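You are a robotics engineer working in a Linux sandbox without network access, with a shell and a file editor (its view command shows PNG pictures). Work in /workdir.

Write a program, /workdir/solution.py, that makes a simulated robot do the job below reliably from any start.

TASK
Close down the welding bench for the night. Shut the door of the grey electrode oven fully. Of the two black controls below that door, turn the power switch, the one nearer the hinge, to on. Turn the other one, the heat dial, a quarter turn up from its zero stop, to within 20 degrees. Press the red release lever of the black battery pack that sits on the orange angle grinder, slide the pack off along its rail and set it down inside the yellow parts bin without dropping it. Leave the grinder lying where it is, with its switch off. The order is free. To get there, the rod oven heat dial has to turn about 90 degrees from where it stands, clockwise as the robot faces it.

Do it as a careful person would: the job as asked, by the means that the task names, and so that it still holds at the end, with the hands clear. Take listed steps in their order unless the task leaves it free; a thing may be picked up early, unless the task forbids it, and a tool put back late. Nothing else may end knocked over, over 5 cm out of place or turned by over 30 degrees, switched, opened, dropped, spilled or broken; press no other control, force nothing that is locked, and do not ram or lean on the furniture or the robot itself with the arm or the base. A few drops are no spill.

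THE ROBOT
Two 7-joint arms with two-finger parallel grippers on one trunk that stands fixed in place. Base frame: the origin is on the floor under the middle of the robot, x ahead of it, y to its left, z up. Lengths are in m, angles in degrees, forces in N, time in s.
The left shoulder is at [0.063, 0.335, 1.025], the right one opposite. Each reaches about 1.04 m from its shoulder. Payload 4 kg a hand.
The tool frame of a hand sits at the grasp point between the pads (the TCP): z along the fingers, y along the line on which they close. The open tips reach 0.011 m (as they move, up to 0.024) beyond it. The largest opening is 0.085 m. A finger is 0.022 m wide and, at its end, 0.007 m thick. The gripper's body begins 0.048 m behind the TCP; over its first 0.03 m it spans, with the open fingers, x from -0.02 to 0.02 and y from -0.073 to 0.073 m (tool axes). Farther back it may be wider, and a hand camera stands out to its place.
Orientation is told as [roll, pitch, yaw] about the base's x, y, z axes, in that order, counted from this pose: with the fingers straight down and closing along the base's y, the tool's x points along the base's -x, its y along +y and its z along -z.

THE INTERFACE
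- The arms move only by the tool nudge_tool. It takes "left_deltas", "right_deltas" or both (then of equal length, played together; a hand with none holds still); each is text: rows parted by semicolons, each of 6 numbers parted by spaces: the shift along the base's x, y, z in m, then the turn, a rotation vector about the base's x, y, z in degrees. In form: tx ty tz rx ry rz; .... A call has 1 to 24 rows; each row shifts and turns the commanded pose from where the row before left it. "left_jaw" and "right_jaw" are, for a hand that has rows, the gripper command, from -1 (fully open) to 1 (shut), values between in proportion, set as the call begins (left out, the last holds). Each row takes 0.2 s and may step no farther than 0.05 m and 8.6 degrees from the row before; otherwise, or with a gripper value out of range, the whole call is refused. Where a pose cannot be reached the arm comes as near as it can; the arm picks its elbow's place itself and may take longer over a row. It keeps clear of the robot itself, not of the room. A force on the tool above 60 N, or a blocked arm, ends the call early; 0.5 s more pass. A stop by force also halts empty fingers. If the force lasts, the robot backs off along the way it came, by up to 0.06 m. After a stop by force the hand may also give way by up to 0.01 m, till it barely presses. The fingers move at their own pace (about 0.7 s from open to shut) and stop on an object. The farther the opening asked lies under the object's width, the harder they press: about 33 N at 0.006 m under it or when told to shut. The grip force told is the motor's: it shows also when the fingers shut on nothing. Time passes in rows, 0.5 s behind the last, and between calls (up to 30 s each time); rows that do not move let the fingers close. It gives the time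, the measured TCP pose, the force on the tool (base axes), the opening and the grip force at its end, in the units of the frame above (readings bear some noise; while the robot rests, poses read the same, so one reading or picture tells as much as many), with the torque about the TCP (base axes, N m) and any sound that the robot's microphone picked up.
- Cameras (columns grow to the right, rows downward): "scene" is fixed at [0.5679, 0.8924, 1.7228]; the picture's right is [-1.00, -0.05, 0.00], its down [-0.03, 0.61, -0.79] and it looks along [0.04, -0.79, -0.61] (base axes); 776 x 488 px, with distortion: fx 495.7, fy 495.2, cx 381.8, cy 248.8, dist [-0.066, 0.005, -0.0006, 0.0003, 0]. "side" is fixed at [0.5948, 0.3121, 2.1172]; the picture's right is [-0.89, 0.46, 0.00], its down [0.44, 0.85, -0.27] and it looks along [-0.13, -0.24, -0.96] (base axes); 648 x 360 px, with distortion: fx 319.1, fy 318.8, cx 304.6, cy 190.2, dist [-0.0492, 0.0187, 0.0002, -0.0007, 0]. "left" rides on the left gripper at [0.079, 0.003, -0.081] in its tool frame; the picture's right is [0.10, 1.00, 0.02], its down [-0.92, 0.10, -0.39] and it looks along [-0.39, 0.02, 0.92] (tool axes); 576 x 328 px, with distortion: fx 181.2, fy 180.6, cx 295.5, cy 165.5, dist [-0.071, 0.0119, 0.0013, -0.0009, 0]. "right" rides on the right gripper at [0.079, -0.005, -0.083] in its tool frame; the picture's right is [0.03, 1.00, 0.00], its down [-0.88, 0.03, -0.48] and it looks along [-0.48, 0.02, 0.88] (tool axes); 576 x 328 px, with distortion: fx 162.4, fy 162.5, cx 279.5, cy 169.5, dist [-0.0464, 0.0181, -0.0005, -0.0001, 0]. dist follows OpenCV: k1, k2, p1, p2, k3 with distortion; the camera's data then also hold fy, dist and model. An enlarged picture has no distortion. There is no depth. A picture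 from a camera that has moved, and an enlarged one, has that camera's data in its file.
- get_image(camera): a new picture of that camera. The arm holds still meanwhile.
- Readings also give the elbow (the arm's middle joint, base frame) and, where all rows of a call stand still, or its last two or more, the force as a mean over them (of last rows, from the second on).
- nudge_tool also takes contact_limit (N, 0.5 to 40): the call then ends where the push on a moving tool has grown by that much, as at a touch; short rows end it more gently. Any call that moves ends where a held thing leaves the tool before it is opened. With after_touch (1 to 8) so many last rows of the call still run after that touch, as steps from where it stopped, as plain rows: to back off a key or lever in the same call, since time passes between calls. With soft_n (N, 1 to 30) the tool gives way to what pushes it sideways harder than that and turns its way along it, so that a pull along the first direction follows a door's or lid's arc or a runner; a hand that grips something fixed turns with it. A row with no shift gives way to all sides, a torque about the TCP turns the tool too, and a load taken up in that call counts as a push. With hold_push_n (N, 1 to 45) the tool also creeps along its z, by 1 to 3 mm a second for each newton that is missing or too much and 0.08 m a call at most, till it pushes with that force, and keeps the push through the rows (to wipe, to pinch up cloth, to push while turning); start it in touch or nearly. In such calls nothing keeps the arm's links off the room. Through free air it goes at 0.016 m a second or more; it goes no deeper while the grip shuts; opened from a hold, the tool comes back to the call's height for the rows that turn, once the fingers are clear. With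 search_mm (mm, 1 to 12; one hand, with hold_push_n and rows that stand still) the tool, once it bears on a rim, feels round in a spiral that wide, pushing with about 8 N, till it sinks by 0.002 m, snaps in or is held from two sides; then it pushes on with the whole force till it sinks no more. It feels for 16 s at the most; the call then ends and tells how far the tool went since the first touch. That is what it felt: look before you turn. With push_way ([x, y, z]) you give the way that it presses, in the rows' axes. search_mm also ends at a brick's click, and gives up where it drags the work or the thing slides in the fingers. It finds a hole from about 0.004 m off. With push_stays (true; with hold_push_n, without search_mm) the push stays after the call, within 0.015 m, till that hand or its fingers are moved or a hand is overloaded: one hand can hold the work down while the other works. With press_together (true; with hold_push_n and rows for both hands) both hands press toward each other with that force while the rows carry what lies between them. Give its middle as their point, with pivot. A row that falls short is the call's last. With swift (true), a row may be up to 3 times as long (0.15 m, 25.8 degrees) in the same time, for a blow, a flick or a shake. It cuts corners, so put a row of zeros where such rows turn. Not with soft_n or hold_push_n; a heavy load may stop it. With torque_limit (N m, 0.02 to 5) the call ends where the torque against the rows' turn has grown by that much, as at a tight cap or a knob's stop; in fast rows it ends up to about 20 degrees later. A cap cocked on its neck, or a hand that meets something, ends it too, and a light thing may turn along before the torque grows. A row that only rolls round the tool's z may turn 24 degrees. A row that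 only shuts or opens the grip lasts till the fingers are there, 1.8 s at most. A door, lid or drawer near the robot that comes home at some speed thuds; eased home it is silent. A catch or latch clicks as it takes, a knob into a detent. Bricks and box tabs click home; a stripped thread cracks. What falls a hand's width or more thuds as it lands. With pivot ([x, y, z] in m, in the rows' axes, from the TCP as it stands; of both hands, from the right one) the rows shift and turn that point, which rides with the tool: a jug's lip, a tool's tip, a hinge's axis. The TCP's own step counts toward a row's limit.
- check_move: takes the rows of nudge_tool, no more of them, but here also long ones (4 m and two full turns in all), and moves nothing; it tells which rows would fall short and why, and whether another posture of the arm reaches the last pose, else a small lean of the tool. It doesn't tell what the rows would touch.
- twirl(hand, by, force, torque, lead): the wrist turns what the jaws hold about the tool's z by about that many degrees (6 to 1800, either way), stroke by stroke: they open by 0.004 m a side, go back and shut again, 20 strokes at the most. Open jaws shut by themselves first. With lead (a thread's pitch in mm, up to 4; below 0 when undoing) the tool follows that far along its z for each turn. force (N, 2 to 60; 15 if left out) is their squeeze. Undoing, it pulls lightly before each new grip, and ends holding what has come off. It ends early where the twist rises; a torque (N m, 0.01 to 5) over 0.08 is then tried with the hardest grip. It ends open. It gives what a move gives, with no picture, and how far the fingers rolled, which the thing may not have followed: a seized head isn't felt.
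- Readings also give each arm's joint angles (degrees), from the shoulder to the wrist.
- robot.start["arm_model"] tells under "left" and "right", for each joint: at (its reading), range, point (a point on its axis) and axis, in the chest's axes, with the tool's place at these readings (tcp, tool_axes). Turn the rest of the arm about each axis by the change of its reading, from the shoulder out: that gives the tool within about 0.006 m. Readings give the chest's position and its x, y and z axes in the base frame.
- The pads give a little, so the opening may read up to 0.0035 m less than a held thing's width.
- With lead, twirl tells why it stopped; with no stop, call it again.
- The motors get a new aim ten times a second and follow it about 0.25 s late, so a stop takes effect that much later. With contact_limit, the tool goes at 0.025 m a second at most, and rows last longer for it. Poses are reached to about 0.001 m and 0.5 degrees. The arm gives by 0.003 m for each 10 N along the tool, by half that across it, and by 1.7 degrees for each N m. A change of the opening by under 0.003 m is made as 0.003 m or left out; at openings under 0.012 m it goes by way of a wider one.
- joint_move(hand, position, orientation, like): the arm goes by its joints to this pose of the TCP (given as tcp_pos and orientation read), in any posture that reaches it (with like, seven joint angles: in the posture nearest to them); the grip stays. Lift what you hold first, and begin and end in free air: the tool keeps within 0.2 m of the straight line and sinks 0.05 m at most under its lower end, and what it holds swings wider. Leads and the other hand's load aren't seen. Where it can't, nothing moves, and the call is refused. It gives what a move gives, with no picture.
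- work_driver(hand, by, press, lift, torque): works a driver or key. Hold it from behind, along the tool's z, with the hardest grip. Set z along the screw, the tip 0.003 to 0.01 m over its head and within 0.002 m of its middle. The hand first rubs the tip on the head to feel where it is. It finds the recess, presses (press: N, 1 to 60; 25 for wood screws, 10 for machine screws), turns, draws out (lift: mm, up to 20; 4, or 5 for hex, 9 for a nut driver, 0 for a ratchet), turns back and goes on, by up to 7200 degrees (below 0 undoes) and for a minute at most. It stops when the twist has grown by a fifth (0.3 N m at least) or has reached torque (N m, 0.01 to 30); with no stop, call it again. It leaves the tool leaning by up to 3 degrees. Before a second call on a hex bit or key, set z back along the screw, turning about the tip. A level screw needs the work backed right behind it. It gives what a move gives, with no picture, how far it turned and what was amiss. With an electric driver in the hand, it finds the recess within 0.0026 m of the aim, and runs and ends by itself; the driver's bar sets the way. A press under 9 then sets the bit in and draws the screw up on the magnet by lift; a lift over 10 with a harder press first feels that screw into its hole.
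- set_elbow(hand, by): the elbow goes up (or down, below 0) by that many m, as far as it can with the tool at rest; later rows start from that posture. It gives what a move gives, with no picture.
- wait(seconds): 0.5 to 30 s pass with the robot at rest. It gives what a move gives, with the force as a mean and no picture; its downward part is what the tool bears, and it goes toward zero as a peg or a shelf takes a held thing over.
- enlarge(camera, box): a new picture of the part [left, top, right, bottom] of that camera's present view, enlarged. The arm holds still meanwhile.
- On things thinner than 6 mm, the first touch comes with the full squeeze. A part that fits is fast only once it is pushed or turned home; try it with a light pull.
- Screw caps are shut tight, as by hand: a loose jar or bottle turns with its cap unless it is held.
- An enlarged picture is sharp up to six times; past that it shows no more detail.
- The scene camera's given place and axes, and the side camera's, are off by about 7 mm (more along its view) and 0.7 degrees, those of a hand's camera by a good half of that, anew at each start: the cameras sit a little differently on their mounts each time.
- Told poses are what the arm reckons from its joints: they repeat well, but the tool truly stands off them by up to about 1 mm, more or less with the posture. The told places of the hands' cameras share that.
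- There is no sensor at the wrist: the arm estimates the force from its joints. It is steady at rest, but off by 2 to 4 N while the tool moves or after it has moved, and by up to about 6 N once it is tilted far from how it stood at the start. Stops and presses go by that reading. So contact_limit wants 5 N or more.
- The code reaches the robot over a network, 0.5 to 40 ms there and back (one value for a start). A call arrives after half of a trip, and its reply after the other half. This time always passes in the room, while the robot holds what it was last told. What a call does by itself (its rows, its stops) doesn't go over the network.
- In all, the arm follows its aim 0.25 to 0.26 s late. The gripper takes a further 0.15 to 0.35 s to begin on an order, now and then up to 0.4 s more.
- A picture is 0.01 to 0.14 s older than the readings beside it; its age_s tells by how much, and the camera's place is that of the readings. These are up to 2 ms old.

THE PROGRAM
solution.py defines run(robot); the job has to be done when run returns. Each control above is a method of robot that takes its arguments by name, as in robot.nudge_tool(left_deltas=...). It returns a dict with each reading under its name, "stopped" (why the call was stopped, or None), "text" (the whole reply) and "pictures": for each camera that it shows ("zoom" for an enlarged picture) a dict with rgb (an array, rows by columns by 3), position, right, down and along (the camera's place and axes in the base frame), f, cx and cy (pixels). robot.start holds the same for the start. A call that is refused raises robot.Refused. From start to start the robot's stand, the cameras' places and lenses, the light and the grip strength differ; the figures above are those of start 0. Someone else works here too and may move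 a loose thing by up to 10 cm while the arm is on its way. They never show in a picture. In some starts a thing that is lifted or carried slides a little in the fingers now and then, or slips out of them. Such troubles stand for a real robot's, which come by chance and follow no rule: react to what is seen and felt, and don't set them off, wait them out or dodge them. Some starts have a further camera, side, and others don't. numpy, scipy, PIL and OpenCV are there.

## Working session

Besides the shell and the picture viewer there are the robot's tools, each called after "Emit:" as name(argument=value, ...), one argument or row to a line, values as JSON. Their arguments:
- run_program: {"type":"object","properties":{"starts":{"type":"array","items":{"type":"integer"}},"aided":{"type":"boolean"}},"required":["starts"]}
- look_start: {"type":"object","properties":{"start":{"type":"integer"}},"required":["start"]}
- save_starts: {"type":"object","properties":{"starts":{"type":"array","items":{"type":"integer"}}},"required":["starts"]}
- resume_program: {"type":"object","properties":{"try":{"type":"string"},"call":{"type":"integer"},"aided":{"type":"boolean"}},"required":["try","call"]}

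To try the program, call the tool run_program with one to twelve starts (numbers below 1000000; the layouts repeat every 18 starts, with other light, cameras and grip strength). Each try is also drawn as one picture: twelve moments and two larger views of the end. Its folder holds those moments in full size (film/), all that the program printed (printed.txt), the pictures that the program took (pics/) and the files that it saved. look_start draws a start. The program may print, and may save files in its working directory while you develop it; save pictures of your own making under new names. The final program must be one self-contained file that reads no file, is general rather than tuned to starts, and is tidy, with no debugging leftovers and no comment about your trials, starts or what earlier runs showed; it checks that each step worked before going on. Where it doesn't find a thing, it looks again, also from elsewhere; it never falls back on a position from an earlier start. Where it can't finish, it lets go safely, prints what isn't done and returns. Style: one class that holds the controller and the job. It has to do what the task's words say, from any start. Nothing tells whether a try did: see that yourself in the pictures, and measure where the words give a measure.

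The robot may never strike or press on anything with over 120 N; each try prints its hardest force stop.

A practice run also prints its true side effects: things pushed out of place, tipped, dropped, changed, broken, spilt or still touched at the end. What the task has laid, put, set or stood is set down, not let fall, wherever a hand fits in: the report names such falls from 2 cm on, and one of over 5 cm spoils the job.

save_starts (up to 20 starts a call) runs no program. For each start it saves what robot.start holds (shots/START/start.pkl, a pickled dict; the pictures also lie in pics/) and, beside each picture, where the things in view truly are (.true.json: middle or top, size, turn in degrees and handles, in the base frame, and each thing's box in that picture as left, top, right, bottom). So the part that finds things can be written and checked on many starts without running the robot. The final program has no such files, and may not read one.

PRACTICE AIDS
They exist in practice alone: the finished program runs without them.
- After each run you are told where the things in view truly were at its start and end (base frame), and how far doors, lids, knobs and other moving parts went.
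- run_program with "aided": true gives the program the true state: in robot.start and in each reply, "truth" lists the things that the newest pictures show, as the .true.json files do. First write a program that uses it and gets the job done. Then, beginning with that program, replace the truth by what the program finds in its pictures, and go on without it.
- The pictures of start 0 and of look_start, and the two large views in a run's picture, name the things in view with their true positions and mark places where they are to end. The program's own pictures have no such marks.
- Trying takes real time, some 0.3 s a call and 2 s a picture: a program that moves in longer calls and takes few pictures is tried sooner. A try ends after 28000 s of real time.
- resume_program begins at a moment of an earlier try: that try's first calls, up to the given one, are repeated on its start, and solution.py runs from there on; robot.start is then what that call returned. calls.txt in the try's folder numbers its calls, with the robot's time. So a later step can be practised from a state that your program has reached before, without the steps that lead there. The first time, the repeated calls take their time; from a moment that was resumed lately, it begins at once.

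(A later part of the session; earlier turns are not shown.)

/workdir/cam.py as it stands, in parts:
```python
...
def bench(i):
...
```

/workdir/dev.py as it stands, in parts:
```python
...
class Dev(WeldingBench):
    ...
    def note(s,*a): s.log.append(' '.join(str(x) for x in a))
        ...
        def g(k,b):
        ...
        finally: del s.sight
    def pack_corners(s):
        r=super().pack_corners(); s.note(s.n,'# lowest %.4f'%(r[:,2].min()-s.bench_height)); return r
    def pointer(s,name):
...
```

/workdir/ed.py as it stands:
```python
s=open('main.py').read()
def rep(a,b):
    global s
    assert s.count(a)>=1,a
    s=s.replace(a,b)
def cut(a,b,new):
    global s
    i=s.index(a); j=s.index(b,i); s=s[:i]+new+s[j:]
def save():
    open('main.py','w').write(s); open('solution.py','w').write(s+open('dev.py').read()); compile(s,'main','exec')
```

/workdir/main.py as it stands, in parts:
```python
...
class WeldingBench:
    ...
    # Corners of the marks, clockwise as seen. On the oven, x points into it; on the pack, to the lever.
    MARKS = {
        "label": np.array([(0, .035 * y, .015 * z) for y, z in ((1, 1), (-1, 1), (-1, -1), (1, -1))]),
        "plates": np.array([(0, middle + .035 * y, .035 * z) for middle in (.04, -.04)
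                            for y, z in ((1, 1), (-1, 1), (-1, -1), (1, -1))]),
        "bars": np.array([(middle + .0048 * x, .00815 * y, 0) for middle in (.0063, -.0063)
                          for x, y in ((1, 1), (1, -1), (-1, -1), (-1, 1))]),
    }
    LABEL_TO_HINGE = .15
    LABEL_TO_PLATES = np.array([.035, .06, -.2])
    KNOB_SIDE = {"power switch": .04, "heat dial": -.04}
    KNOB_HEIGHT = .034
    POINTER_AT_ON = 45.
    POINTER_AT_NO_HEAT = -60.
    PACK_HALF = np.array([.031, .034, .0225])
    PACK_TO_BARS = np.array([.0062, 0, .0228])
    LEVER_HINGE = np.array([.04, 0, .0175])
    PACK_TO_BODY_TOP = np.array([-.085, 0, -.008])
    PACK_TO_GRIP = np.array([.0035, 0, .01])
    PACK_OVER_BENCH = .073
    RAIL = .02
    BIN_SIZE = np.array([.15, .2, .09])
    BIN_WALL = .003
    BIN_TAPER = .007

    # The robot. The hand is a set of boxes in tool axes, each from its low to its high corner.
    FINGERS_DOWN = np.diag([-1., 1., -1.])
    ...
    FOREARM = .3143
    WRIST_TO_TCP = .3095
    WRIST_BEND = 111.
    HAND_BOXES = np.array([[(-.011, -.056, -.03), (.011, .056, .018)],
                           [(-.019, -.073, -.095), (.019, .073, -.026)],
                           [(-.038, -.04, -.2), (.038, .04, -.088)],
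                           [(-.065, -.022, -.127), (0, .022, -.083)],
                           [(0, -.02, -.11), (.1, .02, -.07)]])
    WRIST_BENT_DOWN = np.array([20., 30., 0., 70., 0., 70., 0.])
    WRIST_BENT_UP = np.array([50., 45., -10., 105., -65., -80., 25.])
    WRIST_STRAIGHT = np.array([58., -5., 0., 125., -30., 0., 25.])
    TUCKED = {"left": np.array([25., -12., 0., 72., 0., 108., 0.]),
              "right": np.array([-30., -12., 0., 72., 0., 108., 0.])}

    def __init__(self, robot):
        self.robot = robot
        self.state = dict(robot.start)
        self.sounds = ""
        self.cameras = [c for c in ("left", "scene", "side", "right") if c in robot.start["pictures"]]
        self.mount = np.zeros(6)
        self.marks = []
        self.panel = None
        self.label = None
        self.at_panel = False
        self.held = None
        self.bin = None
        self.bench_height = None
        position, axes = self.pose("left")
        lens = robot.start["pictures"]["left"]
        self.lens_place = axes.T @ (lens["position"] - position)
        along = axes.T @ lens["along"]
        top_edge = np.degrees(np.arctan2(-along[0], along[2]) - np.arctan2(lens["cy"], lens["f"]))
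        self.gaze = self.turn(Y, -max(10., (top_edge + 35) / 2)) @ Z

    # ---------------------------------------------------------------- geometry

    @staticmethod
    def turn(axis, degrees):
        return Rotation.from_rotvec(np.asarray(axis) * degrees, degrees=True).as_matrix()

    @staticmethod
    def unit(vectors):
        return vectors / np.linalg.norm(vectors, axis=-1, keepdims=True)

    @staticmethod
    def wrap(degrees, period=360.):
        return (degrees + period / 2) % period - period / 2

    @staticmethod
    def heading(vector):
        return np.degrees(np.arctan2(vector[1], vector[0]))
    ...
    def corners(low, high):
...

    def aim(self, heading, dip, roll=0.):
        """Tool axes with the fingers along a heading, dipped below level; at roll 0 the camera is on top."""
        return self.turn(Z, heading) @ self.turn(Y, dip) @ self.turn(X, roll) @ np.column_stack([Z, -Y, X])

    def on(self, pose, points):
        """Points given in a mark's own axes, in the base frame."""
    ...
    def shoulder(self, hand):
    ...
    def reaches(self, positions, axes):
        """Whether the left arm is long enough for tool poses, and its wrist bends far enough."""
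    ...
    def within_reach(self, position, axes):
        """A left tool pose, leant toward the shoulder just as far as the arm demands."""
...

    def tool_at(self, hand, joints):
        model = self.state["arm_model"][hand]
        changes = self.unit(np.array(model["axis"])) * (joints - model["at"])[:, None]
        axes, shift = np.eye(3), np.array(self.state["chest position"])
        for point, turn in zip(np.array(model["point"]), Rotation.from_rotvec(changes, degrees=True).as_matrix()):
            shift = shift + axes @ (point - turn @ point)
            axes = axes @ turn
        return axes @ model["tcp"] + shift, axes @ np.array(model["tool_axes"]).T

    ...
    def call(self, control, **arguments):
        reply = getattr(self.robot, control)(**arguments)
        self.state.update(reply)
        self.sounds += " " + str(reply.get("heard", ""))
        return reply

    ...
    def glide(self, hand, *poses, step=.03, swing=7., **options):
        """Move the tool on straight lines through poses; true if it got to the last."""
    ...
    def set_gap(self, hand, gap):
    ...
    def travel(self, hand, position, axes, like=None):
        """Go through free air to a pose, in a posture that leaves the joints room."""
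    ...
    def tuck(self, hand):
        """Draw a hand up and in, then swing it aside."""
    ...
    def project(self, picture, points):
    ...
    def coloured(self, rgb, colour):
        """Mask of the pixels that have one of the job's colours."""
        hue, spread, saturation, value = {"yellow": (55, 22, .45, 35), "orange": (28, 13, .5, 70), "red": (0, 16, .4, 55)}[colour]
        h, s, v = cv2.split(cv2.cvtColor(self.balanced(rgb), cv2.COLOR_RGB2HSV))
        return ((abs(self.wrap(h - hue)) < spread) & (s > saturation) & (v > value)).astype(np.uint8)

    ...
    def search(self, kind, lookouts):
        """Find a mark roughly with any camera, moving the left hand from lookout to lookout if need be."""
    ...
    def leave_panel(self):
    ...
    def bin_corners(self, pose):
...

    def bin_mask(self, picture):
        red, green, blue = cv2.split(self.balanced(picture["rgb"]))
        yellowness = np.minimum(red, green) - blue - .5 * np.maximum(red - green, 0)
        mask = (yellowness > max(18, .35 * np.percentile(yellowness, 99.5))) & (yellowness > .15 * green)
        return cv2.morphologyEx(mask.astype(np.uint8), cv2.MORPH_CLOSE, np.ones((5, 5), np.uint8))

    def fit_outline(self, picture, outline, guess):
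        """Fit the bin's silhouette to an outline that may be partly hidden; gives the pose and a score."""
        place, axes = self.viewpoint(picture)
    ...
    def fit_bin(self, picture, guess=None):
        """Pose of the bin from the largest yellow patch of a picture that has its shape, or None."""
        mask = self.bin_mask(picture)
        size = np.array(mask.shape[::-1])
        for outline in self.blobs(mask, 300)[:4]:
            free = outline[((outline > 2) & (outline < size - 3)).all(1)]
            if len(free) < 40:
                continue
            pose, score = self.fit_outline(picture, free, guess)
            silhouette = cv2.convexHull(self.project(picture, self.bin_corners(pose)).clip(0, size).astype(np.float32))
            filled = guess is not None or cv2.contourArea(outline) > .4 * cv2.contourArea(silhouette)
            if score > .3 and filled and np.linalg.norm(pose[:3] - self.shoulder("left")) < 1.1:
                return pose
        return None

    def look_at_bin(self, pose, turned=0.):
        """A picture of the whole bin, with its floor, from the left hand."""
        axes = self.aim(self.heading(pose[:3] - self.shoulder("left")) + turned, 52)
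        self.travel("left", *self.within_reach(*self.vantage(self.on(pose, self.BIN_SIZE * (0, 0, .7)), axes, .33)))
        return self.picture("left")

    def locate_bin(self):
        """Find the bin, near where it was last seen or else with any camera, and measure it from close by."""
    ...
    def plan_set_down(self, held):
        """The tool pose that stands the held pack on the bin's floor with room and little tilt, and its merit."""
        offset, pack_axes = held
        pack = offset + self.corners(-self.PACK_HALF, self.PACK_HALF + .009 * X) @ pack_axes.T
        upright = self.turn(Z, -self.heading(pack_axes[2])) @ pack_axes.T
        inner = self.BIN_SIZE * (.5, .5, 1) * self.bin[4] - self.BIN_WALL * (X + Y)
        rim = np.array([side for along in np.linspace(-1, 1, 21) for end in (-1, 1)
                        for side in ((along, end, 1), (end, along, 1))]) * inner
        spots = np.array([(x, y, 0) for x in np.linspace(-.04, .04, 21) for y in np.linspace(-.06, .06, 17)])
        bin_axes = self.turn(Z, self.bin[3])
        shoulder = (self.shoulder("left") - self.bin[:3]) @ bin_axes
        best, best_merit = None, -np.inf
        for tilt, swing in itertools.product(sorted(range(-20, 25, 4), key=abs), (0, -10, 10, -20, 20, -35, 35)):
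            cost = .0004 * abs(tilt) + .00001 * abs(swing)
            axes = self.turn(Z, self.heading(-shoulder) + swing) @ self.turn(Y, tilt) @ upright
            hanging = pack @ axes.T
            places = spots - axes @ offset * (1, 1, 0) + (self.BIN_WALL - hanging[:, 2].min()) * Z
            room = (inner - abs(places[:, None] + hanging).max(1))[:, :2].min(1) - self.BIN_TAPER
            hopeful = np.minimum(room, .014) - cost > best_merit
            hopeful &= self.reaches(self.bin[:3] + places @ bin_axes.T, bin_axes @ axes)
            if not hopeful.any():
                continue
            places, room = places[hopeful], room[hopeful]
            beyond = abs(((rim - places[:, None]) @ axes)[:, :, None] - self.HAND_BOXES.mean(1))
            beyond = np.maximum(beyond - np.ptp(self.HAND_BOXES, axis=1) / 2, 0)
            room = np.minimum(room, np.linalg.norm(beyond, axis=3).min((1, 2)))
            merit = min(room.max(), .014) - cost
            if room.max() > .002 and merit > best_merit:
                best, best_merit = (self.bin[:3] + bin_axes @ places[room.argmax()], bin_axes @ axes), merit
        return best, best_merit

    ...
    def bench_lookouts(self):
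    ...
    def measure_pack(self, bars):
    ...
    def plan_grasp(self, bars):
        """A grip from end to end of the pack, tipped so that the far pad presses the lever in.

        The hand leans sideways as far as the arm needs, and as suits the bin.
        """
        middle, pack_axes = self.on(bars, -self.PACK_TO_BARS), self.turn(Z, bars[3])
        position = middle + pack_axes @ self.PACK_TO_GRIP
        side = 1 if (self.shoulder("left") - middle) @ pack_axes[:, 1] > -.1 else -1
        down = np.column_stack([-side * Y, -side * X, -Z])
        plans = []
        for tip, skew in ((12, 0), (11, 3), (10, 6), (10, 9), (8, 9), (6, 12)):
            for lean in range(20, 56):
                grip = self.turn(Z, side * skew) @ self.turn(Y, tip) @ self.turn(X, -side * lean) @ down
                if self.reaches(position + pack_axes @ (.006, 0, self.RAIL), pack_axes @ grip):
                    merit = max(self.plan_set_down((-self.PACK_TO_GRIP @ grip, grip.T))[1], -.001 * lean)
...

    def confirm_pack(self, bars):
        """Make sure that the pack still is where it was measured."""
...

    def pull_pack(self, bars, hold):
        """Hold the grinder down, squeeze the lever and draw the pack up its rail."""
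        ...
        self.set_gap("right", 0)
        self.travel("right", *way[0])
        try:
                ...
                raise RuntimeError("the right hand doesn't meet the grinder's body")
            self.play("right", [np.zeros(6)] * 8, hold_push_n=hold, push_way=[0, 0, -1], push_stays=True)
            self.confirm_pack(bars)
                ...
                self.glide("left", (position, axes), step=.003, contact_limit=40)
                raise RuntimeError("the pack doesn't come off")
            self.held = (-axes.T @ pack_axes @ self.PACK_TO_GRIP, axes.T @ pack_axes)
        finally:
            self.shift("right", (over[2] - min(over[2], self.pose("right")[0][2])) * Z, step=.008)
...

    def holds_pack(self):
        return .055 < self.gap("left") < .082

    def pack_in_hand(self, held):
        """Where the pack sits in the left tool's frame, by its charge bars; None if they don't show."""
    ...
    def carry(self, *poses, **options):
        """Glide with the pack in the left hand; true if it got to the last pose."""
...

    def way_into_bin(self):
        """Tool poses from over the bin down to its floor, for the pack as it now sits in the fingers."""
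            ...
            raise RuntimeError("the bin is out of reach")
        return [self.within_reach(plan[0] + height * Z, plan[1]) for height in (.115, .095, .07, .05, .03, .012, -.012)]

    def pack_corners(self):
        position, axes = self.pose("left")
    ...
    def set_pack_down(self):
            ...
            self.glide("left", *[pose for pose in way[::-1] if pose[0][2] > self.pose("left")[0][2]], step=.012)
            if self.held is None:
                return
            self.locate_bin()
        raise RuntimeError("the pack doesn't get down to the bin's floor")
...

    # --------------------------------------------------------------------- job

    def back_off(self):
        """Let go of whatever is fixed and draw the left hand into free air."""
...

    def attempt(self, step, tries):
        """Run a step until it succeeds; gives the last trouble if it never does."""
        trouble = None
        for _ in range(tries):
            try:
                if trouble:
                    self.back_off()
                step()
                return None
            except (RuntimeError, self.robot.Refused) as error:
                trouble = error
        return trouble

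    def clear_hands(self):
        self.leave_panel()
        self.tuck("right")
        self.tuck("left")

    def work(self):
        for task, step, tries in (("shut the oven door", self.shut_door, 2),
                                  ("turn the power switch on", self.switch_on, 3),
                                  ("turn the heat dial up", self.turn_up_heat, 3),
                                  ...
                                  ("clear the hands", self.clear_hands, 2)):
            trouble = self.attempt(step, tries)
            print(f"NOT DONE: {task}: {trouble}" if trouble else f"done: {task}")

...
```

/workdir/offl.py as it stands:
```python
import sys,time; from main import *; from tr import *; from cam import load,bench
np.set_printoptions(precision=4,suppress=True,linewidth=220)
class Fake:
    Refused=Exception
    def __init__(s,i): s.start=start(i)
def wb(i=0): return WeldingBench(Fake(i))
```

```bash
cd /workdir && grep -n "WRIST_BENT_DOWN\|sounds" main.py; cat > tmp/e3.py <<'E'
from ed import *
rep("    WRIST_BENT_DOWN = np.array([20., 30., 0., 70., 0., 70., 0.])\n","    REACHING_ACROSS = np.array([55., 5., 0., 80., 5., 55., -50.])\n")
rep('        self.sounds = ""\n','')
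rep('''        self.sounds += " " + str(reply.get("heard", ""))\n''','')
rep('''        self.held = None
        self.bin = None
''','''        self.seat = None
        self.hold_force = 25
        self.held = None
        self.taken_from = None
        self.bin = None
''')
rep('''        hue, spread, saturation, value = {"yellow": (55, 22, .45, 35), "orange": (28, 13, .5, 70), "red": (0, 16, .4, 55)}[colour]
''','''        hue, spread, saturation, value = self.COLOURS[colour]
''')
rep('''    LABEL_TO_HINGE = .15
''','''    # Hue, its spread, least saturation and least brightness.
    COLOURS = {"yellow": (55, 22, .45, 35), "orange": (28, 13, .5, 70), "red": (0, 16, .4, 55)}

    LABEL_TO_HINGE = .15
''')
rep('''    PACK_TO_GRIP =''','''    GRINDER_SIZE = np.array([.29, .05, .07])
    PACK_TO_GRIP =''')
rep('''    def tool_at(self, hand, joints):''','''    def clearance(self, positions, axes, points):
        """How far the open hand stays from some points, for each of several tool positions."""
        beyond = abs(((points - positions[:, None]) @ axes)[:, :, None] - self.HAND_BOXES.mean(1))
        return np.linalg.norm(np.maximum(beyond - np.ptp(self.HAND_BOXES, axis=1) / 2, 0), axis=3).min((1, 2))

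    def tool_at(self, hand, joints):''')
rep('''            beyond = abs(((rim - places[:, None]) @ axes)[:, :, None] - self.HAND_BOXES.mean(1))
            beyond = np.maximum(beyond - np.ptp(self.HAND_BOXES, axis=1) / 2, 0)
            room = np.minimum(room, np.linalg.norm(beyond, axis=3).min((1, 2)))
''','''            room = np.minimum(room, self.clearance(places, axes, self.rim(inner)))
''')
rep('''        rim = np.array([side for along in np.linspace(-1, 1, 21) for end in (-1, 1)
                        for side in ((along, end, 1), (end, along, 1))]) * inner
''','')
rep('''    def aim(self, heading''','''    @staticmethod
    def rim(corner):
        """Points all round the top of a box, which is given by one of its upper corners."""
        return np.array([point for along in np.linspace(-1, 1, 21) for end in (-1, 1)
                         for point in ((along, end, 1), (end, along, 1))]) * corner

    def aim(self, heading''')
rep('''        mask = (yellowness > max(18, .35 * np.percentile(yellowness, 99.5))) & (yellowness > .15 * green)
        return cv2.morphologyEx(mask.astype(np.uint8), cv2.MORPH_CLOSE, np.ones((5, 5), np.uint8))
''','''        mask = (yellowness > max(18, .35 * np.percentile(yellowness, 99.5))) & (yellowness > .15 * green)
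        if self.held and picture["camera"] == "left":
            mask &= self.silhouette(picture, self.pack_corners(.003)) == 0
        return cv2.morphologyEx(mask.astype(np.uint8), cv2.MORPH_CLOSE, np.ones((5, 5), np.uint8))
''')
rep('''    def bin_mask(self, picture):
''','''    def bin_mask(self, picture):
        """The yellow pixels of a picture, without the bin's reflection in a held pack."""
''')
rep('''    @staticmethod
    def sample(image''','''    def silhouette(self, picture, corners):
        """Mask of the pixels that a convex thing covers."""
        hull = cv2.convexHull(np.int32(self.project(picture, corners).clip(-1e4, 1e4)))
        return cv2.fillConvexPoly(np.zeros(picture["rgb"].shape[:2], np.uint8), hull, 1)

    @staticmethod
    def sample(image''')
rep('''            silhouette = cv2.convexHull(self.project(picture, self.bin_corners(pose)).clip(0, size).astype(np.float32))
            filled = guess is not None or cv2.contourArea(outline) > .4 * cv2.contourArea(silhouette)
''','''            area = self.silhouette(picture, self.bin_corners(pose)).sum()
            filled = guess is not None or cv2.contourArea(outline) > .4 * area
''')
rep("def look_at_bin(self, pose, turned=0.):","def look_at_bin(self, pose):")
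rep('self.shoulder("left")) + turned, 52)','self.shoulder("left")), 52)')
rep("for lean in range(20, 56):","for lean in range(20, 46):")
rep('self.travel("right", *way[0])','self.travel("right", *way[0], self.REACHING_ACROSS)')
rep("def pull_pack(self, bars, hold):","def pull_pack(self, bars):")
rep("hold_push_n=hold,","hold_push_n=self.hold_force,")
rep('''                raise RuntimeError("the pack doesn't come off")
            self.held = (-axes.T @ pack_axes @ self.PACK_TO_GRIP, axes.T @ pack_axes)
''','''                self.hold_force = 40
                raise RuntimeError("the pack doesn't come off")
            self.note_grip(bars, position, axes)
''')
rep('''    def holds_pack(self):
''','''    def pick_up_pack(self, bars):
        """Take a pack that lies loose, from the side where the hand stays clearest of bin and grinder."""
        position = self.on(bars, self.PACK_TO_GRIP - self.PACK_TO_BARS)
        grinder = np.r_[self.on(self.seat, -.4 * self.GRINDER_SIZE * X)[:2], self.bench_height, self.seat[3:]]
        obstacles = np.vstack([self.on(pose, self.rim(size * (.5, .5, 1)))
                               for pose, size in ((self.bin, self.BIN_SIZE), (grinder, self.GRINDER_SIZE))])
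        plans = []
        for heading, dip in itertools.product(bars[3] + np.arange(0, 360, 90), (60, 70, 80)):
            axes = self.aim(heading, dip)
            askew = abs(self.wrap(heading - self.heading(position - self.shoulder("left"))))
            if askew < 110 and self.reaches(position + self.RAIL * Z, axes):
                plans.append((min(self.clearance(position[None], axes, obstacles)[0], .015) - .00003 * askew, axes))
        if not plans:
            raise RuntimeError("the loose pack is out of reach")
        axes = max(plans, key=lambda plan: plan[0])[1]
        self.set_gap("left", self.OPEN)
        self.travel("left", *self.within_reach(position + .12 * Z, axes))
        self.confirm_pack(bars)
        way = [self.within_reach(position + height * Z, axes) for height in (.06, .03, 0)]
        if not self.glide("left", *way, step=.005, contact_limit=8):
            raise RuntimeError("the fingers don't get round the loose pack")
        self.set_gap("left", 0)
        if not self.holds_pack():
            raise RuntimeError("the fingers miss the loose pack")
        self.note_grip(bars, position, axes)

    def note_grip(self, bars, position, axes):
        """Keep the pack's middle and axes in the tool's frame, and the pose that it was taken from."""
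        self.held = (axes.T @ (self.on(bars, -self.PACK_TO_BARS) - position), axes.T @ self.turn(Z, bars[3]))
        self.taken_from = position, axes

    def holds_pack(self):
''')
cut("    def pack_corners(self):","    # --------------------------------------------------------------------- job",'''    def pack_corners(self, margin=0.):
        position, axes = self.pose("left")
        half = self.PACK_HALF + margin
        return position + (self.held[0] + self.corners(-half, half) @ self.held[1].T) @ axes.T

    def lift_pack(self):
        """Raise the held pack above the bin's rim."""
        position, axes = self.pose("left")
        lift = max(0, self.bench_height + self.BIN_SIZE[2] + .03 - self.pack_corners()[:, 2].min())
        self.carry(*(self.within_reach(position + share * lift * Z, axes) for share in (.5, 1)), step=.015)

    def lower_pack(self, way, ground):
        """Take the pack down a way till it touches, let go if it is on the ground, and come back up."""
        if self.carry(*way[:-1], step=.006, contact_limit=7) or not self.state["stopped"]:
            self.carry(way[-1], step=.0015, contact_limit=6)
        self.held = self.pack_in_hand(self.held) or self.held
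        if self.pack_corners()[:, 2].min() < ground + .009:
            self.set_gap("left", self.OPEN)
            self.held = None
        self.glide("left", *[pose for pose in way[::-1] if pose[0][2] > self.pose("left")[0][2]], step=.012)

    def set_pack_down(self):
        """Carry the pack over the bin, see that the bin is still there, and stand the pack on its floor."""
        self.lift_pack()
        for _ in range(3):
            way = self.way_into_bin()
            self.carry((self.pose("left")[0], way[0][1]), way[0], step=.025, swing=6)
            seen = self.fit_bin(self.picture("left"), self.bin)
            if seen is not None and abs(self.bin_corners(seen) - self.bin_corners(self.bin)).max() < .01:
                self.lower_pack(self.way_into_bin(), self.bench_height + self.BIN_WALL)
                if not self.held:
                    return
            self.locate_bin()
        raise RuntimeError("the pack doesn't get down to the bin's floor")

    def put_pack_back(self):
        """Stand the held pack where it was taken from."""
        position, axes = self.taken_from
        self.lift_pack()
        way = self.way_down(position, axes)
        self.carry(way[0], step=.025, swing=6)
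        self.lower_pack(way, position[2] - self.PACK_HALF[2])

    def pack_in_bin(self):
        """Whether a dark thing of the pack's size shows inside the bin's rim."""
        picture = self.locate_bin()
        inside = self.silhouette(picture, self.on(self.bin, self.rim(self.BIN_SIZE * (.46, .46, 1))))
        dark = cv2.morphologyEx(inside & ~self.bin_mask(picture), cv2.MORPH_OPEN, np.ones((7, 7), np.uint8))
        return dark.sum() > .04 * inside.sum()

    def take_pack(self):
        """Get the pack into the left hand: off the grinder or, once it has slipped, from where it lies."""
        bars = self.measure_pack(self.search("bars", self.bench_lookouts()))
        if self.taken_from is None:
            self.seat = bars
            self.bench_height = self.on(bars, -self.PACK_TO_BARS - self.PACK_OVER_BENCH * Z)[2]
        self.locate_bin()
        if abs(self.on(bars, self.MARKS["bars"]) - self.on(self.seat, self.MARKS["bars"])).max() < .005:
            self.pull_pack(bars)
        else:
            self.pick_up_pack(bars)

    def stow_pack(self):
        self.leave_panel()
        if not self.held:
            if self.taken_from and self.pack_in_bin():
                return
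            self.take_pack()
        self.set_pack_down()
        if not self.pack_in_bin():
            raise RuntimeError("the pack doesn't show in the bin")

''')
rep('''        return [self.within_reach(plan[0] + height * Z, plan[1]) for height in (.115, .095, .07, .05, .03, .012, -.012)]
''','''        return self.way_down(*plan)
''')
rep('''    def way_into_bin(self):''','''    def way_down(self, position, axes):
        """Tool poses from well above a pose to a little below it."""
        return [self.within_reach(position + height * Z, axes) for height in (.115, .095, .07, .05, .03, .012, -.012)]

    def way_into_bin(self):''')
rep('''        if self.held is None:
            position, axes = self.pose("left")
            if self.gap''','''        if not self.held:
            position, axes = self.pose("left")
            if self.gap''')
cut("    def attempt(self, step, tries):","    def work(self):",'''    def attempt(self, step, tries):
        """Run a step until it succeeds, backing off after each trouble; true if it did."""
        for _ in range(tries):
            try:
                if self.trouble:
                    self.back_off()
                step()
                self.trouble = None
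                return True
            except (RuntimeError, self.robot.Refused) as error:
                self.trouble = error
        return False

    def clear_hands(self):
        if self.held:
            self.put_pack_back()
        self.leave_panel()
        self.tuck("right")
        self.tuck("left")

''')
rep('''            trouble = self.attempt(step, tries)
            print(f"NOT DONE: {task}: {trouble}" if trouble else f"done: {task}")''','''            print(f"done: {task}" if self.attempt(step, tries) else f"NOT DONE: {task}: {self.trouble}")''')
rep('''        self.mount = np.zeros(6)
''','''        self.trouble = None
        self.mount = np.zeros(6)
''')
d=open('dev.py').read().replace('''    def pack_corners(s):
        r=super().pack_corners(); s.note(s.n,'# lowest %.4f'%(r[:,2].min()-s.bench_height)); return r''','''    def pack_corners(s,m=0.):
        r=super().pack_corners(m); m or s.note(s.n,'# lowest %.4f'%(r[:,2].min()-s.bench_height)); return r''')
open('dev.py','w').write(d)
save()
E
python3 tmp/e3.py; python3 tmp/b.py | tail -18
```

```text
58:    WRIST_BENT_DOWN = np.array([20., 30., 0., 70., 0., 70., 0.])
67:        self.sounds = ""
178:        self.sounds += " " + str(reply.get("heard", ""))
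0 left:0.006 scene:0.025 side:- right:- [  0.  12. -24.] merit 0.0092 t 0.2 (array([-0.0153, -0.0193,  0.0386]), 'tilt', np.float64(4.0))
1 left:0.005 scene:0.011 side:0.004 right:- [ -0.  12. -20.] merit 0.0114 t 0.2 (array([-0.0153, -0.0119,  0.0387]), 'tilt', np.float64(4.0))
2 left:0.005 scene:0.022 side:0.018 right:- [  3.  11. -20.] merit 0.0117 t 0.2 (array([-0.0114, -0.0043,  0.0386]), 'tilt', np.float64(4.0))
3 left:0.005 scene:0.021 side:- right:1.069 [  3.  11. -20.] merit 0.0117 t 0.2 (array([-0.0114, -0.0118,  0.0386]), 'tilt', np.float64(4.0))
4 left:0.103 scene:0.028 side:0.005 right:- [  9.  10. -29.] merit 0.0024 t 0.3 (array([-0.015 , -0.0042,  0.0355]), 'tilt', np.float64(0.0))
5 left:0.005 scene:0.008 side:0.013 right:- [  3.  11. -30.] merit 0.0053 t 0.3 (array([-0.0149, -0.0118,  0.0383]), 'tilt', np.float64(4.0))
6 left:0.007 scene:0.042 side:0.003 right:- [  6.  10. -33.] merit 0.0052 t 0.2 (array([-0.0065, -0.0118,  0.0406]), 'tilt', np.float64(8.0))
7 left:0.017 scene:0.021 side:- right:- [  0.  12. -22.] merit 0.0073 t 0.2 (array([-0.0198, -0.004 ,  0.0355]), 'tilt', np.float64(0.0))
8 left:0.014 scene:0.002 side:0.004 right:- [  0.  12. -20.] merit 0.0088 t 0.2 (array([-0.0156,  0.0032,  0.0387]), 'tilt', np.float64(4.0))
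9 left:0.596 scene:0.011 side:0.008 right:- [  3.  11. -36.] merit 0.0033 t 0.4 (array([-0.014 , -0.0121,  0.0408]), 'tilt', np.float64(8.0))
10 left:0.003 scene:0.009 side:- right:- [  0.  12. -20.] merit 0.0115 t 0.2 (array([-0.0116, -0.0043,  0.0387]), 'tilt', np.float64(4.0))
11 left:0.020 scene:0.008 side:0.002 right:- [ -0.  12. -20.] merit 0.0112 t 0.2 (array([-0.0115, -0.0043,  0.0387]), 'tilt', np.float64(4.0))
12 left:0.016 scene:0.033 side:0.006 right:- [ -0.  12. -33.] merit 0.0050 t 0.3 (array([-0.0067, -0.0119,  0.0412]), 'tilt', np.float64(8.0))
13 left:0.010 scene:0.008 side:0.001 right:- [  6.  10. -40.] merit 0.0004 t 0.4 (array([-0.0101, -0.0194,  0.0404]), 'tilt', np.float64(8.0))
14 left:0.012 scene:0.009 side:0.012 right:- [  3.  11. -20.] merit 0.0116 t 0.2 (array([-0.0114, -0.0043,  0.0386]), 'tilt', np.float64(4.0))
15 left:0.015 scene:0.011 side:- right:- [ -0.  12. -20.] merit 0.0112 t 0.2 (array([-0.0154, -0.0118,  0.0387]), 'tilt', np.float64(4.0))
16 left:0.007 scene:0.002 side:0.012 right:- [  0.  12. -36.] merit 0.0064 t 0.4 (array([-0.01  ,  0.0029,  0.0436]), 'tilt', np.float64(12.0))
17 left:0.005 scene:0.023 side:0.006 right:- [  0.  12. -35.] merit 0.0045 t 0.3 (array([-0.0142, -0.0046,  0.0411]), 'tilt', np.float64(8.0))
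```

```bash
cd /workdir && cat > tmp/h.py <<'E'
from offl import *
A=[]
for i in range(18):
    O,B=bench(i); yaw=np.degrees(np.arctan2(B[1,0],B[0,0])); A.append(np.r_[-O@B,yaw])
A=np.array(A); print(A.round(3)); print(A.min(0),A.max(0))
E
python3 tmp/h.py
```

```text
[[-0.595 -0.028 -0.904  3.732]
 [-0.532  0.03  -0.901  0.643]
 [-0.573  0.094 -0.892  6.558]
 [-0.562 -0.054 -0.899  6.696]
 [-0.587 -0.038 -0.905 -4.52 ]
 [-0.587 -0.078 -0.897 -0.257]
 [-0.566 -0.11  -0.897 -5.302]
 [-0.547  0.035 -0.905 -4.919]
 [-0.564 -0.034 -0.91   1.801]
 [-0.566 -0.066 -0.892 -5.429]
 [-0.574 -0.017 -0.89   6.952]
 [-0.561 -0.013 -0.897  2.445]
 [-0.58  -0.025 -0.899 -1.421]
 [-0.582 -0.047 -0.908 -5.83 ]
 [-0.569 -0.042 -0.909  6.182]
 [-0.557  0.01  -0.908  3.601]
 [-0.573 -0.031 -0.896 -2.971]
 [-0.579 -0.04  -0.89  -1.934]]
[-0.5951 -0.1098 -0.91   -5.83  ] [-0.5317  0.0941 -0.89    6.9523]
```

Emit:
run_program(
  starts=[388881,250006,31,24,21,32],
)

```text
start 388881: the program ran to its end; ended at 216 s after 117 calls; force stops 0; side effects: none; picture: runs/023_start388881/film.png
truly, at the start (base frame, m): rod oven door middle [0.46, -0.121, 1.114], turned to 39.3 degrees (shut 0.0, open 110.0); rod oven power switch middle [0.585, -0.039, 0.953], turned to -0.0 degrees (shut 0.0, open 90.0); rod oven heat dial middle [0.577, -0.118, 0.953], turned to -0.0 degrees (shut 0.0, open 120.0); angle grinder middle [0.579, 0.282, 0.933], turned 175.0 degrees; battery pack middle [0.688, 0.242, 0.965], turned 175.0 degrees; parts bin middle [0.9, 0.202, 0.937], turned 175.0 degrees; grinding disc middle [0.459, 0.264, 0.969], turned to 0.0 degrees (shut 0.0, open 360.0); electrode bundle middle [0.778, -0.178, 1.047], turned 175.0 degrees; angle grinder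 switch middle [0.548, 0.256, 0.961], slid to 0.0 (shut 0.0, open 0.012)
truly, at the end (base frame, m): rod oven door middle [0.57, -0.161, 1.114], turned to -0.0 degrees (shut 0.0, open 110.0); rod oven power switch middle [0.585, -0.04, 0.953], turned to 90.0 degrees (shut 0.0, open 90.0); rod oven heat dial middle [0.577, -0.119, 0.953], turned to 90.8 degrees (shut 0.0, open 120.0); angle grinder middle [0.579, 0.282, 0.933], turned 175.0 degrees; battery pack middle [0.886, 0.191, 0.919], turned -105.0 degrees; parts bin middle [0.9, 0.202, 0.937], turned 175.0 degrees; grinding disc middle [0.459, 0.264, 0.969], turned to 0.0 degrees (shut 0.0, open 360.0); angle grinder switch middle [0.548, 0.256, 0.961], slid to 0.0 (shut 0.0, open 0.012)
truly, parts that move: rod oven door turns from 0 (shut) to 110 (open) degrees: 39.3 at the start, -0 to 39.3 on the way, -0 at the end; rod oven power switch turns from 0 (shut) to 90 (open) degrees: -0 at the start, -0 to 90 on the way, 90 at the end; rod oven heat dial turns from 0 (shut) to 120 (open) degrees: -0 at the start, -0 to 90.8 on the way, 90.8 at the end; grinding disc turns from 0 (shut) to 360 (open) degrees: 0 at the start, 0 to 0 on the way, 0 at the end; angle grinder switch slides from 0 (shut) to 12 (open) mm: 0 at the start, 0 to 0 on the way, 0 at the end; first battery pack release turns from 0 (shut) to 14 (open) degrees: -0 at the start, -0 to 12.7 on the way, -0 at the end; welding bench fourth drawer slides from 0 (shut) to 340 (open) mm: 0 at the start, 0 to 0 on the way, 0 at the end; welding bench third drawer slides from 0 (shut) to 340 (open) mm: 0 at the start, 0 to 0 on the way, 0 at the end
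done: shut the oven door
done: turn the power switch on
done: turn the heat dial up
done: put the battery pack in the bin
done: clear the hands

start 250006: the program ran to its end; ended at 213 s after 117 calls; force stops 0; side effects: none; picture: runs/023_start250006/film.png
truly, at the start (base frame, m): rod oven door middle [0.491, -0.151, 1.126], turned to 35.0 degrees (shut 0.0, open 110.0); rod oven power switch middle [0.604, -0.059, 0.966], turned to -0.0 degrees (shut 0.0, open 90.0); rod oven heat dial middle [0.597, -0.139, 0.966], turned to -0.0 degrees (shut 0.0, open 120.0); angle grinder middle [0.592, 0.262, 0.946], turned 176.0 degrees; battery pack middle [0.702, 0.224, 0.978], turned 176.0 degrees; parts bin middle [0.914, 0.187, 0.95], turned 176.0 degrees; grinding disc middle [0.472, 0.241, 0.982], turned to 0.0 degrees (shut 0.0, open 360.0); angle grinder switch middle [0.562, 0.234, 0.974], slid to 0.0 (shut 0.0, open 0.012)
truly, at the end (base frame, m): rod oven door middle [0.59, -0.181, 1.126], turned to -0.0 degrees (shut 0.0, open 110.0); rod oven power switch middle [0.604, -0.06, 0.966], turned to 90.0 degrees (shut 0.0, open 90.0); rod oven heat dial middle [0.597, -0.14, 0.966], turned to 91.0 degrees (shut 0.0, open 120.0); angle grinder middle [0.593, 0.262, 0.946], turned 176.0 degrees; battery pack middle [0.901, 0.16, 0.932], turned -101.0 degrees; parts bin middle [0.914, 0.187, 0.95], turned 176.0 degrees; grinding disc middle [0.473, 0.242, 0.982], turned to -0.0 degrees (shut 0.0, open 360.0); angle grinder switch middle [0.563, 0.235, 0.974], slid to 0.0 (shut 0.0, open 0.012)
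truly, parts that move: rod oven door turns from 0 (shut) to 110 (open) degrees: 35 at the start, -0 to 35 on the way, -0 at the end; rod oven power switch turns from 0 (shut) to 90 (open) degrees: -0 at the start, -0 to 90 on the way, 90 at the end; rod oven heat dial turns from 0 (shut) to 120 (open) degrees: -0 at the start, -0 to 91 on the way, 91 at the end; grinding disc turns from 0 (shut) to 360 (open) degrees: 0 at the start, 0 to 0 on the way, -0 at the end; angle grinder switch slides from 0 (shut) to 12 (open) mm: 0 at the start, 0 to 0 on the way, 0 at the end; welding bench fourth drawer slides from 0 (shut) to 340 (open) mm: 0 at the start, 0 to 0 on the way, 0 at the end; first battery pack release turns from 0 (shut) to 14 (open) degrees: -0 at the start, -0 to 11.5 on the way, -0 at the end; welding bench third drawer slides from 0 (shut) to 340 (open) mm: 0 at the start, 0 to 0 on the way, 0 at the end
done: shut the oven door
done: turn the power switch on
done: turn the heat dial up
done: put the battery pack in the bin
done: clear the hands

start 31: the program ran to its end; ended at 215 s after 118 calls; force stops 0; side effects: none; picture: runs/023_start31/film.png
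truly, at the start (base frame, m): rod oven door middle [0.472, -0.145, 1.129], turned to 39.4 degrees (shut 0.0, open 110.0); rod oven power switch middle [0.598, -0.064, 0.968], turned to -0.0 degrees (shut 0.0, open 90.0); rod oven heat dial middle [0.59, -0.143, 0.968], turned to -0.0 degrees (shut 0.0, open 120.0); angle grinder middle [0.594, 0.257, 0.949], turned 174.0 degrees; battery pack middle [0.703, 0.217, 0.981], turned 174.0 degrees; parts bin middle [0.914, 0.175, 0.953], turned 174.0 degrees; grinding disc middle [0.474, 0.24, 0.985], turned to 0.0 degrees (shut 0.0, open 360.0); angle grinder switch middle [0.563, 0.231, 0.976], slid to 0.0 (shut 0.0, open 0.012)
truly, at the end (base frame, m): rod oven door middle [0.582, -0.185, 1.129], turned to -0.0 degrees (shut 0.0, open 110.0); rod oven power switch middle [0.598, -0.064, 0.968], turned to 90.0 degrees (shut 0.0, open 90.0); rod oven heat dial middle [0.589, -0.144, 0.968], turned to 91.3 degrees (shut 0.0, open 120.0); angle grinder middle [0.594, 0.258, 0.949], turned 174.0 degrees; battery pack middle [0.899, 0.156, 0.934], turned -103.0 degrees; parts bin middle [0.914, 0.175, 0.953], turned 174.0 degrees; grinding disc middle [0.474, 0.24, 0.985], turned to -0.0 degrees (shut 0.0, open 360.0); angle grinder switch middle [0.563, 0.231, 0.976], slid to 0.0 (shut 0.0, open 0.012)
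truly, parts that move: rod oven door turns from 0 (shut) to 110 (open) degrees: 39.4 at the start, -0 to 39.4 on the way, -0 at the end; rod oven power switch turns from 0 (shut) to 90 (open) degrees: -0 at the start, -0 to 90 on the way, 90 at the end; rod oven heat dial turns from 0 (shut) to 120 (open) degrees: -0 at the start, -0 to 91.3 on the way, 91.3 at the end; grinding disc turns from 0 (shut) to 360 (open) degrees: 0 at the start, 0 to 0 on the way, -0 at the end; angle grinder switch slides from 0 (shut) to 12 (open) mm: 0 at the start, 0 to 0 on the way, 0 at the end; welding bench fourth drawer slides from 0 (shut) to 340 (open) mm: 0 at the start, 0 to 0 on the way, 0 at the end; first battery pack release turns from 0 (shut) to 14 (open) degrees: -0 at the start, -0 to 11.4 on the way, -0 at the end; welding bench third drawer slides from 0 (shut) to 340 (open) mm: 0 at the start, 0 to 0 on the way, 0 at the end
done: shut the oven door
done: turn the power switch on
done: turn the heat dial up
done: put the battery pack in the bin
done: clear the hands

start 24: the program ran to its end; ended at 213 s after 117 calls; force stops 0; side effects: none; picture: runs/023_start24/film.png
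truly, at the start (base frame, m): rod oven door middle [0.475, -0.084, 1.118], turned to 35.0 degrees (shut 0.0, open 110.0); rod oven power switch middle [0.589, 0.006, 0.958], turned to -0.0 degrees (shut 0.0, open 90.0); rod oven heat dial middle [0.582, -0.073, 0.957], turned to -0.0 degrees (shut 0.0, open 120.0); angle grinder middle [0.581, 0.327, 0.938], turned 175.0 degrees; battery pack middle [0.691, 0.288, 0.97], turned 175.0 degrees; parts bin middle [0.903, 0.248, 0.942], turned 175.0 degrees; grinding disc middle [0.462, 0.309, 0.974], turned to 0.0 degrees (shut 0.0, open 360.0); angle grinder switch middle [0.551, 0.301, 0.966], slid to 0.0 (shut 0.0, open 0.012)
truly, at the end (base frame, m): rod oven door middle [0.574, -0.116, 1.118], turned to -0.0 degrees (shut 0.0, open 110.0); rod oven power switch middle [0.589, 0.006, 0.958], turned to 90.0 degrees (shut 0.0, open 90.0); rod oven heat dial middle [0.582, -0.074, 0.958], turned to 91.0 degrees (shut 0.0, open 120.0); angle grinder middle [0.581, 0.328, 0.938], turned 175.0 degrees; battery pack middle [0.888, 0.232, 0.924], turned -106.0 degrees; parts bin middle [0.903, 0.248, 0.942], turned 175.0 degrees; grinding disc middle [0.462, 0.309, 0.974], turned to 0.0 degrees (shut 0.0, open 360.0); angle grinder switch middle [0.551, 0.301, 0.966], slid to 0.0 (shut 0.0, open 0.012)
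truly, parts that move: rod oven door turns from 0 (shut) to 110 (open) degrees: 35 at the start, -0 to 35 on the way, -0 at the end; rod oven power switch turns from 0 (shut) to 90 (open) degrees: -0 at the start, -0 to 90 on the way, 90 at the end; rod oven heat dial turns from 0 (shut) to 120 (open) degrees: -0 at the start, -0 to 91 on the way, 91 at the end; grinding disc turns from 0 (shut) to 360 (open) degrees: 0 at the start, 0 to 0 on the way, 0 at the end; angle grinder switch slides from 0 (shut) to 12 (open) mm: 0 at the start, 0 to 0 on the way, 0 at the end; welding bench fourth drawer slides from 0 (shut) to 340 (open) mm: 0 at the start, 0 to 0 on the way, 0 at the end; first battery pack release turns from 0 (shut) to 14 (open) degrees: -0 at the start, -0 to 10.9 on the way, -0 at the end; welding bench third drawer slides from 0 (shut) to 340 (open) mm: 0 at the start, 0 to 0 on the way, 0 at the end
done: shut the oven door
done: turn the power switch on
done: turn the heat dial up
done: put the battery pack in the bin
done: clear the hands

start 21: the program ran to its end; ended at 216 s after 118 calls; force stops 0; side effects: none; picture: runs/023_start21/film.png
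truly, at the start (base frame, m): rod oven door middle [0.471, -0.034, 1.121], turned to 40.0 degrees (shut 0.0, open 110.0); rod oven power switch middle [0.577, 0.072, 0.96], turned to -0.0 degrees (shut 0.0, open 90.0); rod oven heat dial middle [0.586, -0.008, 0.96], turned to -0.0 degrees (shut 0.0, open 120.0); angle grinder middle [0.503, 0.384, 0.94], turned -173.0 degrees; battery pack middle [0.618, 0.368, 0.972], turned -173.0 degrees; parts bin middle [0.834, 0.373, 0.944], turned -173.0 degrees; grinding disc middle [0.39, 0.341, 0.976], turned to 0.0 degrees (shut 0.0, open 360.0); angle grinder switch middle [0.479, 0.352, 0.968], slid to 0.0 (shut 0.0, open 0.012)
truly, at the end (base frame, m): rod oven door middle [0.588, -0.051, 1.121], turned to -0.0 degrees (shut 0.0, open 110.0); rod oven power switch middle [0.577, 0.071, 0.96], turned to 90.0 degrees (shut 0.0, open 90.0); rod oven heat dial middle [0.586, -0.009, 0.96], turned to 90.8 degrees (shut 0.0, open 120.0); angle grinder middle [0.503, 0.384, 0.94], turned -173.0 degrees; battery pack middle [0.826, 0.359, 0.926], turned -81.0 degrees; parts bin middle [0.834, 0.373, 0.944], turned -173.0 degrees; grinding disc middle [0.39, 0.341, 0.976], turned to -0.0 degrees (shut 0.0, open 360.0); angle grinder switch middle [0.479, 0.352, 0.968], slid to 0.0 (shut 0.0, open 0.012)
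truly, parts that move: rod oven door turns from 0 (shut) to 110 (open) degrees: 40 at the start, -0 to 40 on the way, -0 at the end; rod oven power switch turns from 0 (shut) to 90 (open) degrees: -0 at the start, -0 to 90 on the way, 90 at the end; rod oven heat dial turns from 0 (shut) to 120 (open) degrees: -0 at the start, -0 to 90.8 on the way, 90.8 at the end; grinding disc turns from 0 (shut) to 360 (open) degrees: 0 at the start, 0 to 0 on the way, -0 at the end; angle grinder switch slides from 0 (shut) to 12 (open) mm: 0 at the start, 0 to 0 on the way, 0 at the end; first battery pack release turns from 0 (shut) to 14 (open) degrees: -0 at the start, -0 to 12.2 on the way, -0 at the end; welding bench fourth drawer slides from 0 (shut) to 340 (open) mm: 0 at the start, 0 to 0 on the way, 0 at the end; welding bench third drawer slides from 0 (shut) to 340 (open) mm: 0 at the start, 0 to 0 on the way, 0 at the end
done: shut the oven door
done: turn the power switch on
done: turn the heat dial up
done: put the battery pack in the bin
done: clear the hands

start 32: the program ran to its end; ended at 218 s after 118 calls; force stops 0; side effects: none; picture: runs/023_start32/film.png
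truly, at the start (base frame, m): rod oven door middle [0.478, -0.049, 1.13], turned to 40.3 degrees (shut 0.0, open 110.0); rod oven power switch middle [0.586, 0.055, 0.969], turned to -0.0 degrees (shut 0.0, open 90.0); rod oven heat dial middle [0.594, -0.024, 0.969], turned to -0.0 degrees (shut 0.0, open 120.0); angle grinder middle [0.514, 0.369, 0.95], turned -174.0 degrees; battery pack middle [0.629, 0.352, 0.982], turned -174.0 degrees; parts bin middle [0.845, 0.355, 0.954], turned -174.0 degrees; grinding disc middle [0.401, 0.327, 0.986], turned to 0.0 degrees (shut 0.0, open 360.0); angle grinder switch middle [0.49, 0.336, 0.978], slid to 0.0 (shut 0.0, open 0.012)
truly, at the end (base frame, m): rod oven door middle [0.596, -0.067, 1.13], turned to -0.0 degrees (shut 0.0, open 110.0); rod oven power switch middle [0.586, 0.055, 0.969], turned to 90.0 degrees (shut 0.0, open 90.0); rod oven heat dial middle [0.595, -0.025, 0.969], turned to 91.4 degrees (shut 0.0, open 120.0); angle grinder middle [0.514, 0.369, 0.95], turned -174.0 degrees; battery pack middle [0.835, 0.34, 0.935], turned -82.0 degrees; parts bin middle [0.845, 0.355, 0.954], turned -174.0 degrees; grinding disc middle [0.401, 0.327, 0.986], turned to -0.0 degrees (shut 0.0, open 360.0); angle grinder switch middle [0.49, 0.336, 0.978], slid to 0.0 (shut 0.0, open 0.012)
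truly, parts that move: rod oven door turns from 0 (shut) to 110 (open) degrees: 40.3 at the start, -0 to 40.3 on the way, -0 at the end; rod oven power switch turns from 0 (shut) to 90 (open) degrees: -0 at the start, -0 to 90 on the way, 90 at the end; rod oven heat dial turns from 0 (shut) to 120 (open) degrees: -0 at the start, -0 to 91.4 on the way, 91.4 at the end; grinding disc turns from 0 (shut) to 360 (open) degrees: 0 at the start, 0 to 0 on the way, -0 at the end; angle grinder switch slides from 0 (shut) to 12 (open) mm: 0 at the start, 0 to 0 on the way, 0 at the end; first battery pack release turns from 0 (shut) to 14 (open) degrees: -0 at the start, -0 to 12.1 on the way, -0 at the end; welding bench fourth drawer slides from 0 (shut) to 340 (open) mm: 0 at the start, 0 to 0 on the way, 0 at the end; welding bench third drawer slides from 0 (shut) to 340 (open) mm: 0 at the start, 0 to 0 on the way, 0 at the end
done: shut the oven door
done: turn the power switch on
done: turn the heat dial up
done: put the battery pack in the bin
done: clear the hands
```

```bash
cd /workdir && python3 sumlog.py 023; cat > tmp/i.py <<'E'
from offl import *
w=wb(0); down=np.column_stack([-Y,-X,-Z]); S=w.shoulder('left')
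for dx in (.62,.64,.65,.66,.67,.68,.70,.72,.75):
    out=[]
    for dy in (-.12,-.03,.05,.13,.21,.3):
        c=S+(dx,-dy,-.05); w.bench_height=c[2]-.073; w.bin=np.r_[c[:2]+(.215,-.02),w.bench_height,0,1]; bars=np.r_[c+w.PACK_TO_BARS,0,1]
        try: p,g=w.plan_grasp(bars)
        except RuntimeError: out.append('nograsp'.ljust(28)); continue
        e=Rotation.from_matrix(g@down.T).as_euler('ZYX',degrees=True).round().astype(int)
        m=w.plan_set_down((-w.PACK_TO_GRIP@g,g.T))[1]; w.bin[:2]+=.04*w.unit(S[:2]-w.bin[:2]); m2=w.plan_set_down((-w.PACK_TO_GRIP@g,g.T))[1]
        out.append(('%d,%d,%d %.1f/%.1f'%(*e,m*1e3,m2*1e3)).ljust(28))
    print(dx,*out)
E
python3 tmp/i.py
```

```text
023_start21 conf 0.9 0.9 0.9 | low 69.0 3.8 | mis [0.2 0.3 0.4 1.3] | hand [-2,1,12] [-2,1,12] [-2,1,12] | none  | 
023_start24 conf 1.2 1.2 1.2 | low 69.2 4.4 | mis [0.2 0.3 0.9 1.2] | hand [-6,2,11] [-5,2,11] [-5,2,12] | none  | 
023_start250006 conf 1.9 1.9 2.2 | low 69.4 3.5 | mis [0.5 0.5 0.7 1.1] | hand [-6,0,12] [-6,0,12] [-6,1,12] | none  | 
023_start31 conf 2.0 1.9 2.2 | low 69.0 1.6 | mis [0.4 0.4 1.1 1.4] | hand [-7,1,12] [-7,1,12] [-6,1,12] | none 7l | 
023_start32 conf 1.9 2.0 1.9 | low 70.4 6.0 | mis [0.4 0.5 0.8 1.7] | hand [-2,1,8] [-2,1,9] [-2,1,9] | none  | 
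023_start388881 conf 1.0 1.2 0.8 | low 69.8 5.6 | mis [0.2 0.2 0.8 0.9] | hand [-5,1,10] [-5,0,11] [-5,1,10] | none  | 
0.62 180,-12,-29 5.2/9.1          6,10,-31 4.6/9.1             3,11,-25 5.0/10.7            0,12,-29 4.9/8.9             0,12,-30 3.9/7.3             9,8,-21 -4.4/5.4            
0.64 180,-12,-45 3.6/4.8          9,10,-43 0.3/5.4             3,11,-44 4.3/5.3             3,11,-34 2.0/6.6             0,12,-41 -1.0/6.7            9,10,-30 -inf/-inf          
0.65 177,-11,-42 2.6/3.9          9,8,-45 -0.2/4.2             6,10,-40 0.3/5.2             3,11,-41 0.1/5.6             12,6,-20 -3.7/3.7            9,10,-33 -inf/-inf          
0.66 174,-10,-39 0.0/4.5          12,6,-35 2.3/5.6             9,10,-40 0.2/3.8             9,8,-29 0.7/5.2              9,10,-33 -inf/1.7            9,10,-37 -inf/-inf          
0.67 168,-6,-25 -2.8/3.9          nograsp                      9,8,-41 -0.6/2.9             12,6,-25 -inf/3.0            9,10,-37 -inf/-0.2           9,10,-40 -inf/-inf          
0.68 168,-6,-30 -inf/2.0          nograsp                      12,6,-35 -inf/2.0            12,6,-30 -inf/2.0            9,10,-41 -inf/-1.0           9,10,-44 -inf/-inf          
0.7 168,-6,-41 -inf/1.1          nograsp                      nograsp                      12,6,-40 -inf/-0.9           12,6,-39 -inf/-inf           12,6,-42 -inf/-inf          
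0.72 nograsp                      nograsp                      nograsp                      nograsp                      nograsp                      nograsp                     
0.75 nograsp                      nograsp                      nograsp                      nograsp                      nograsp                      nograsp                     
```

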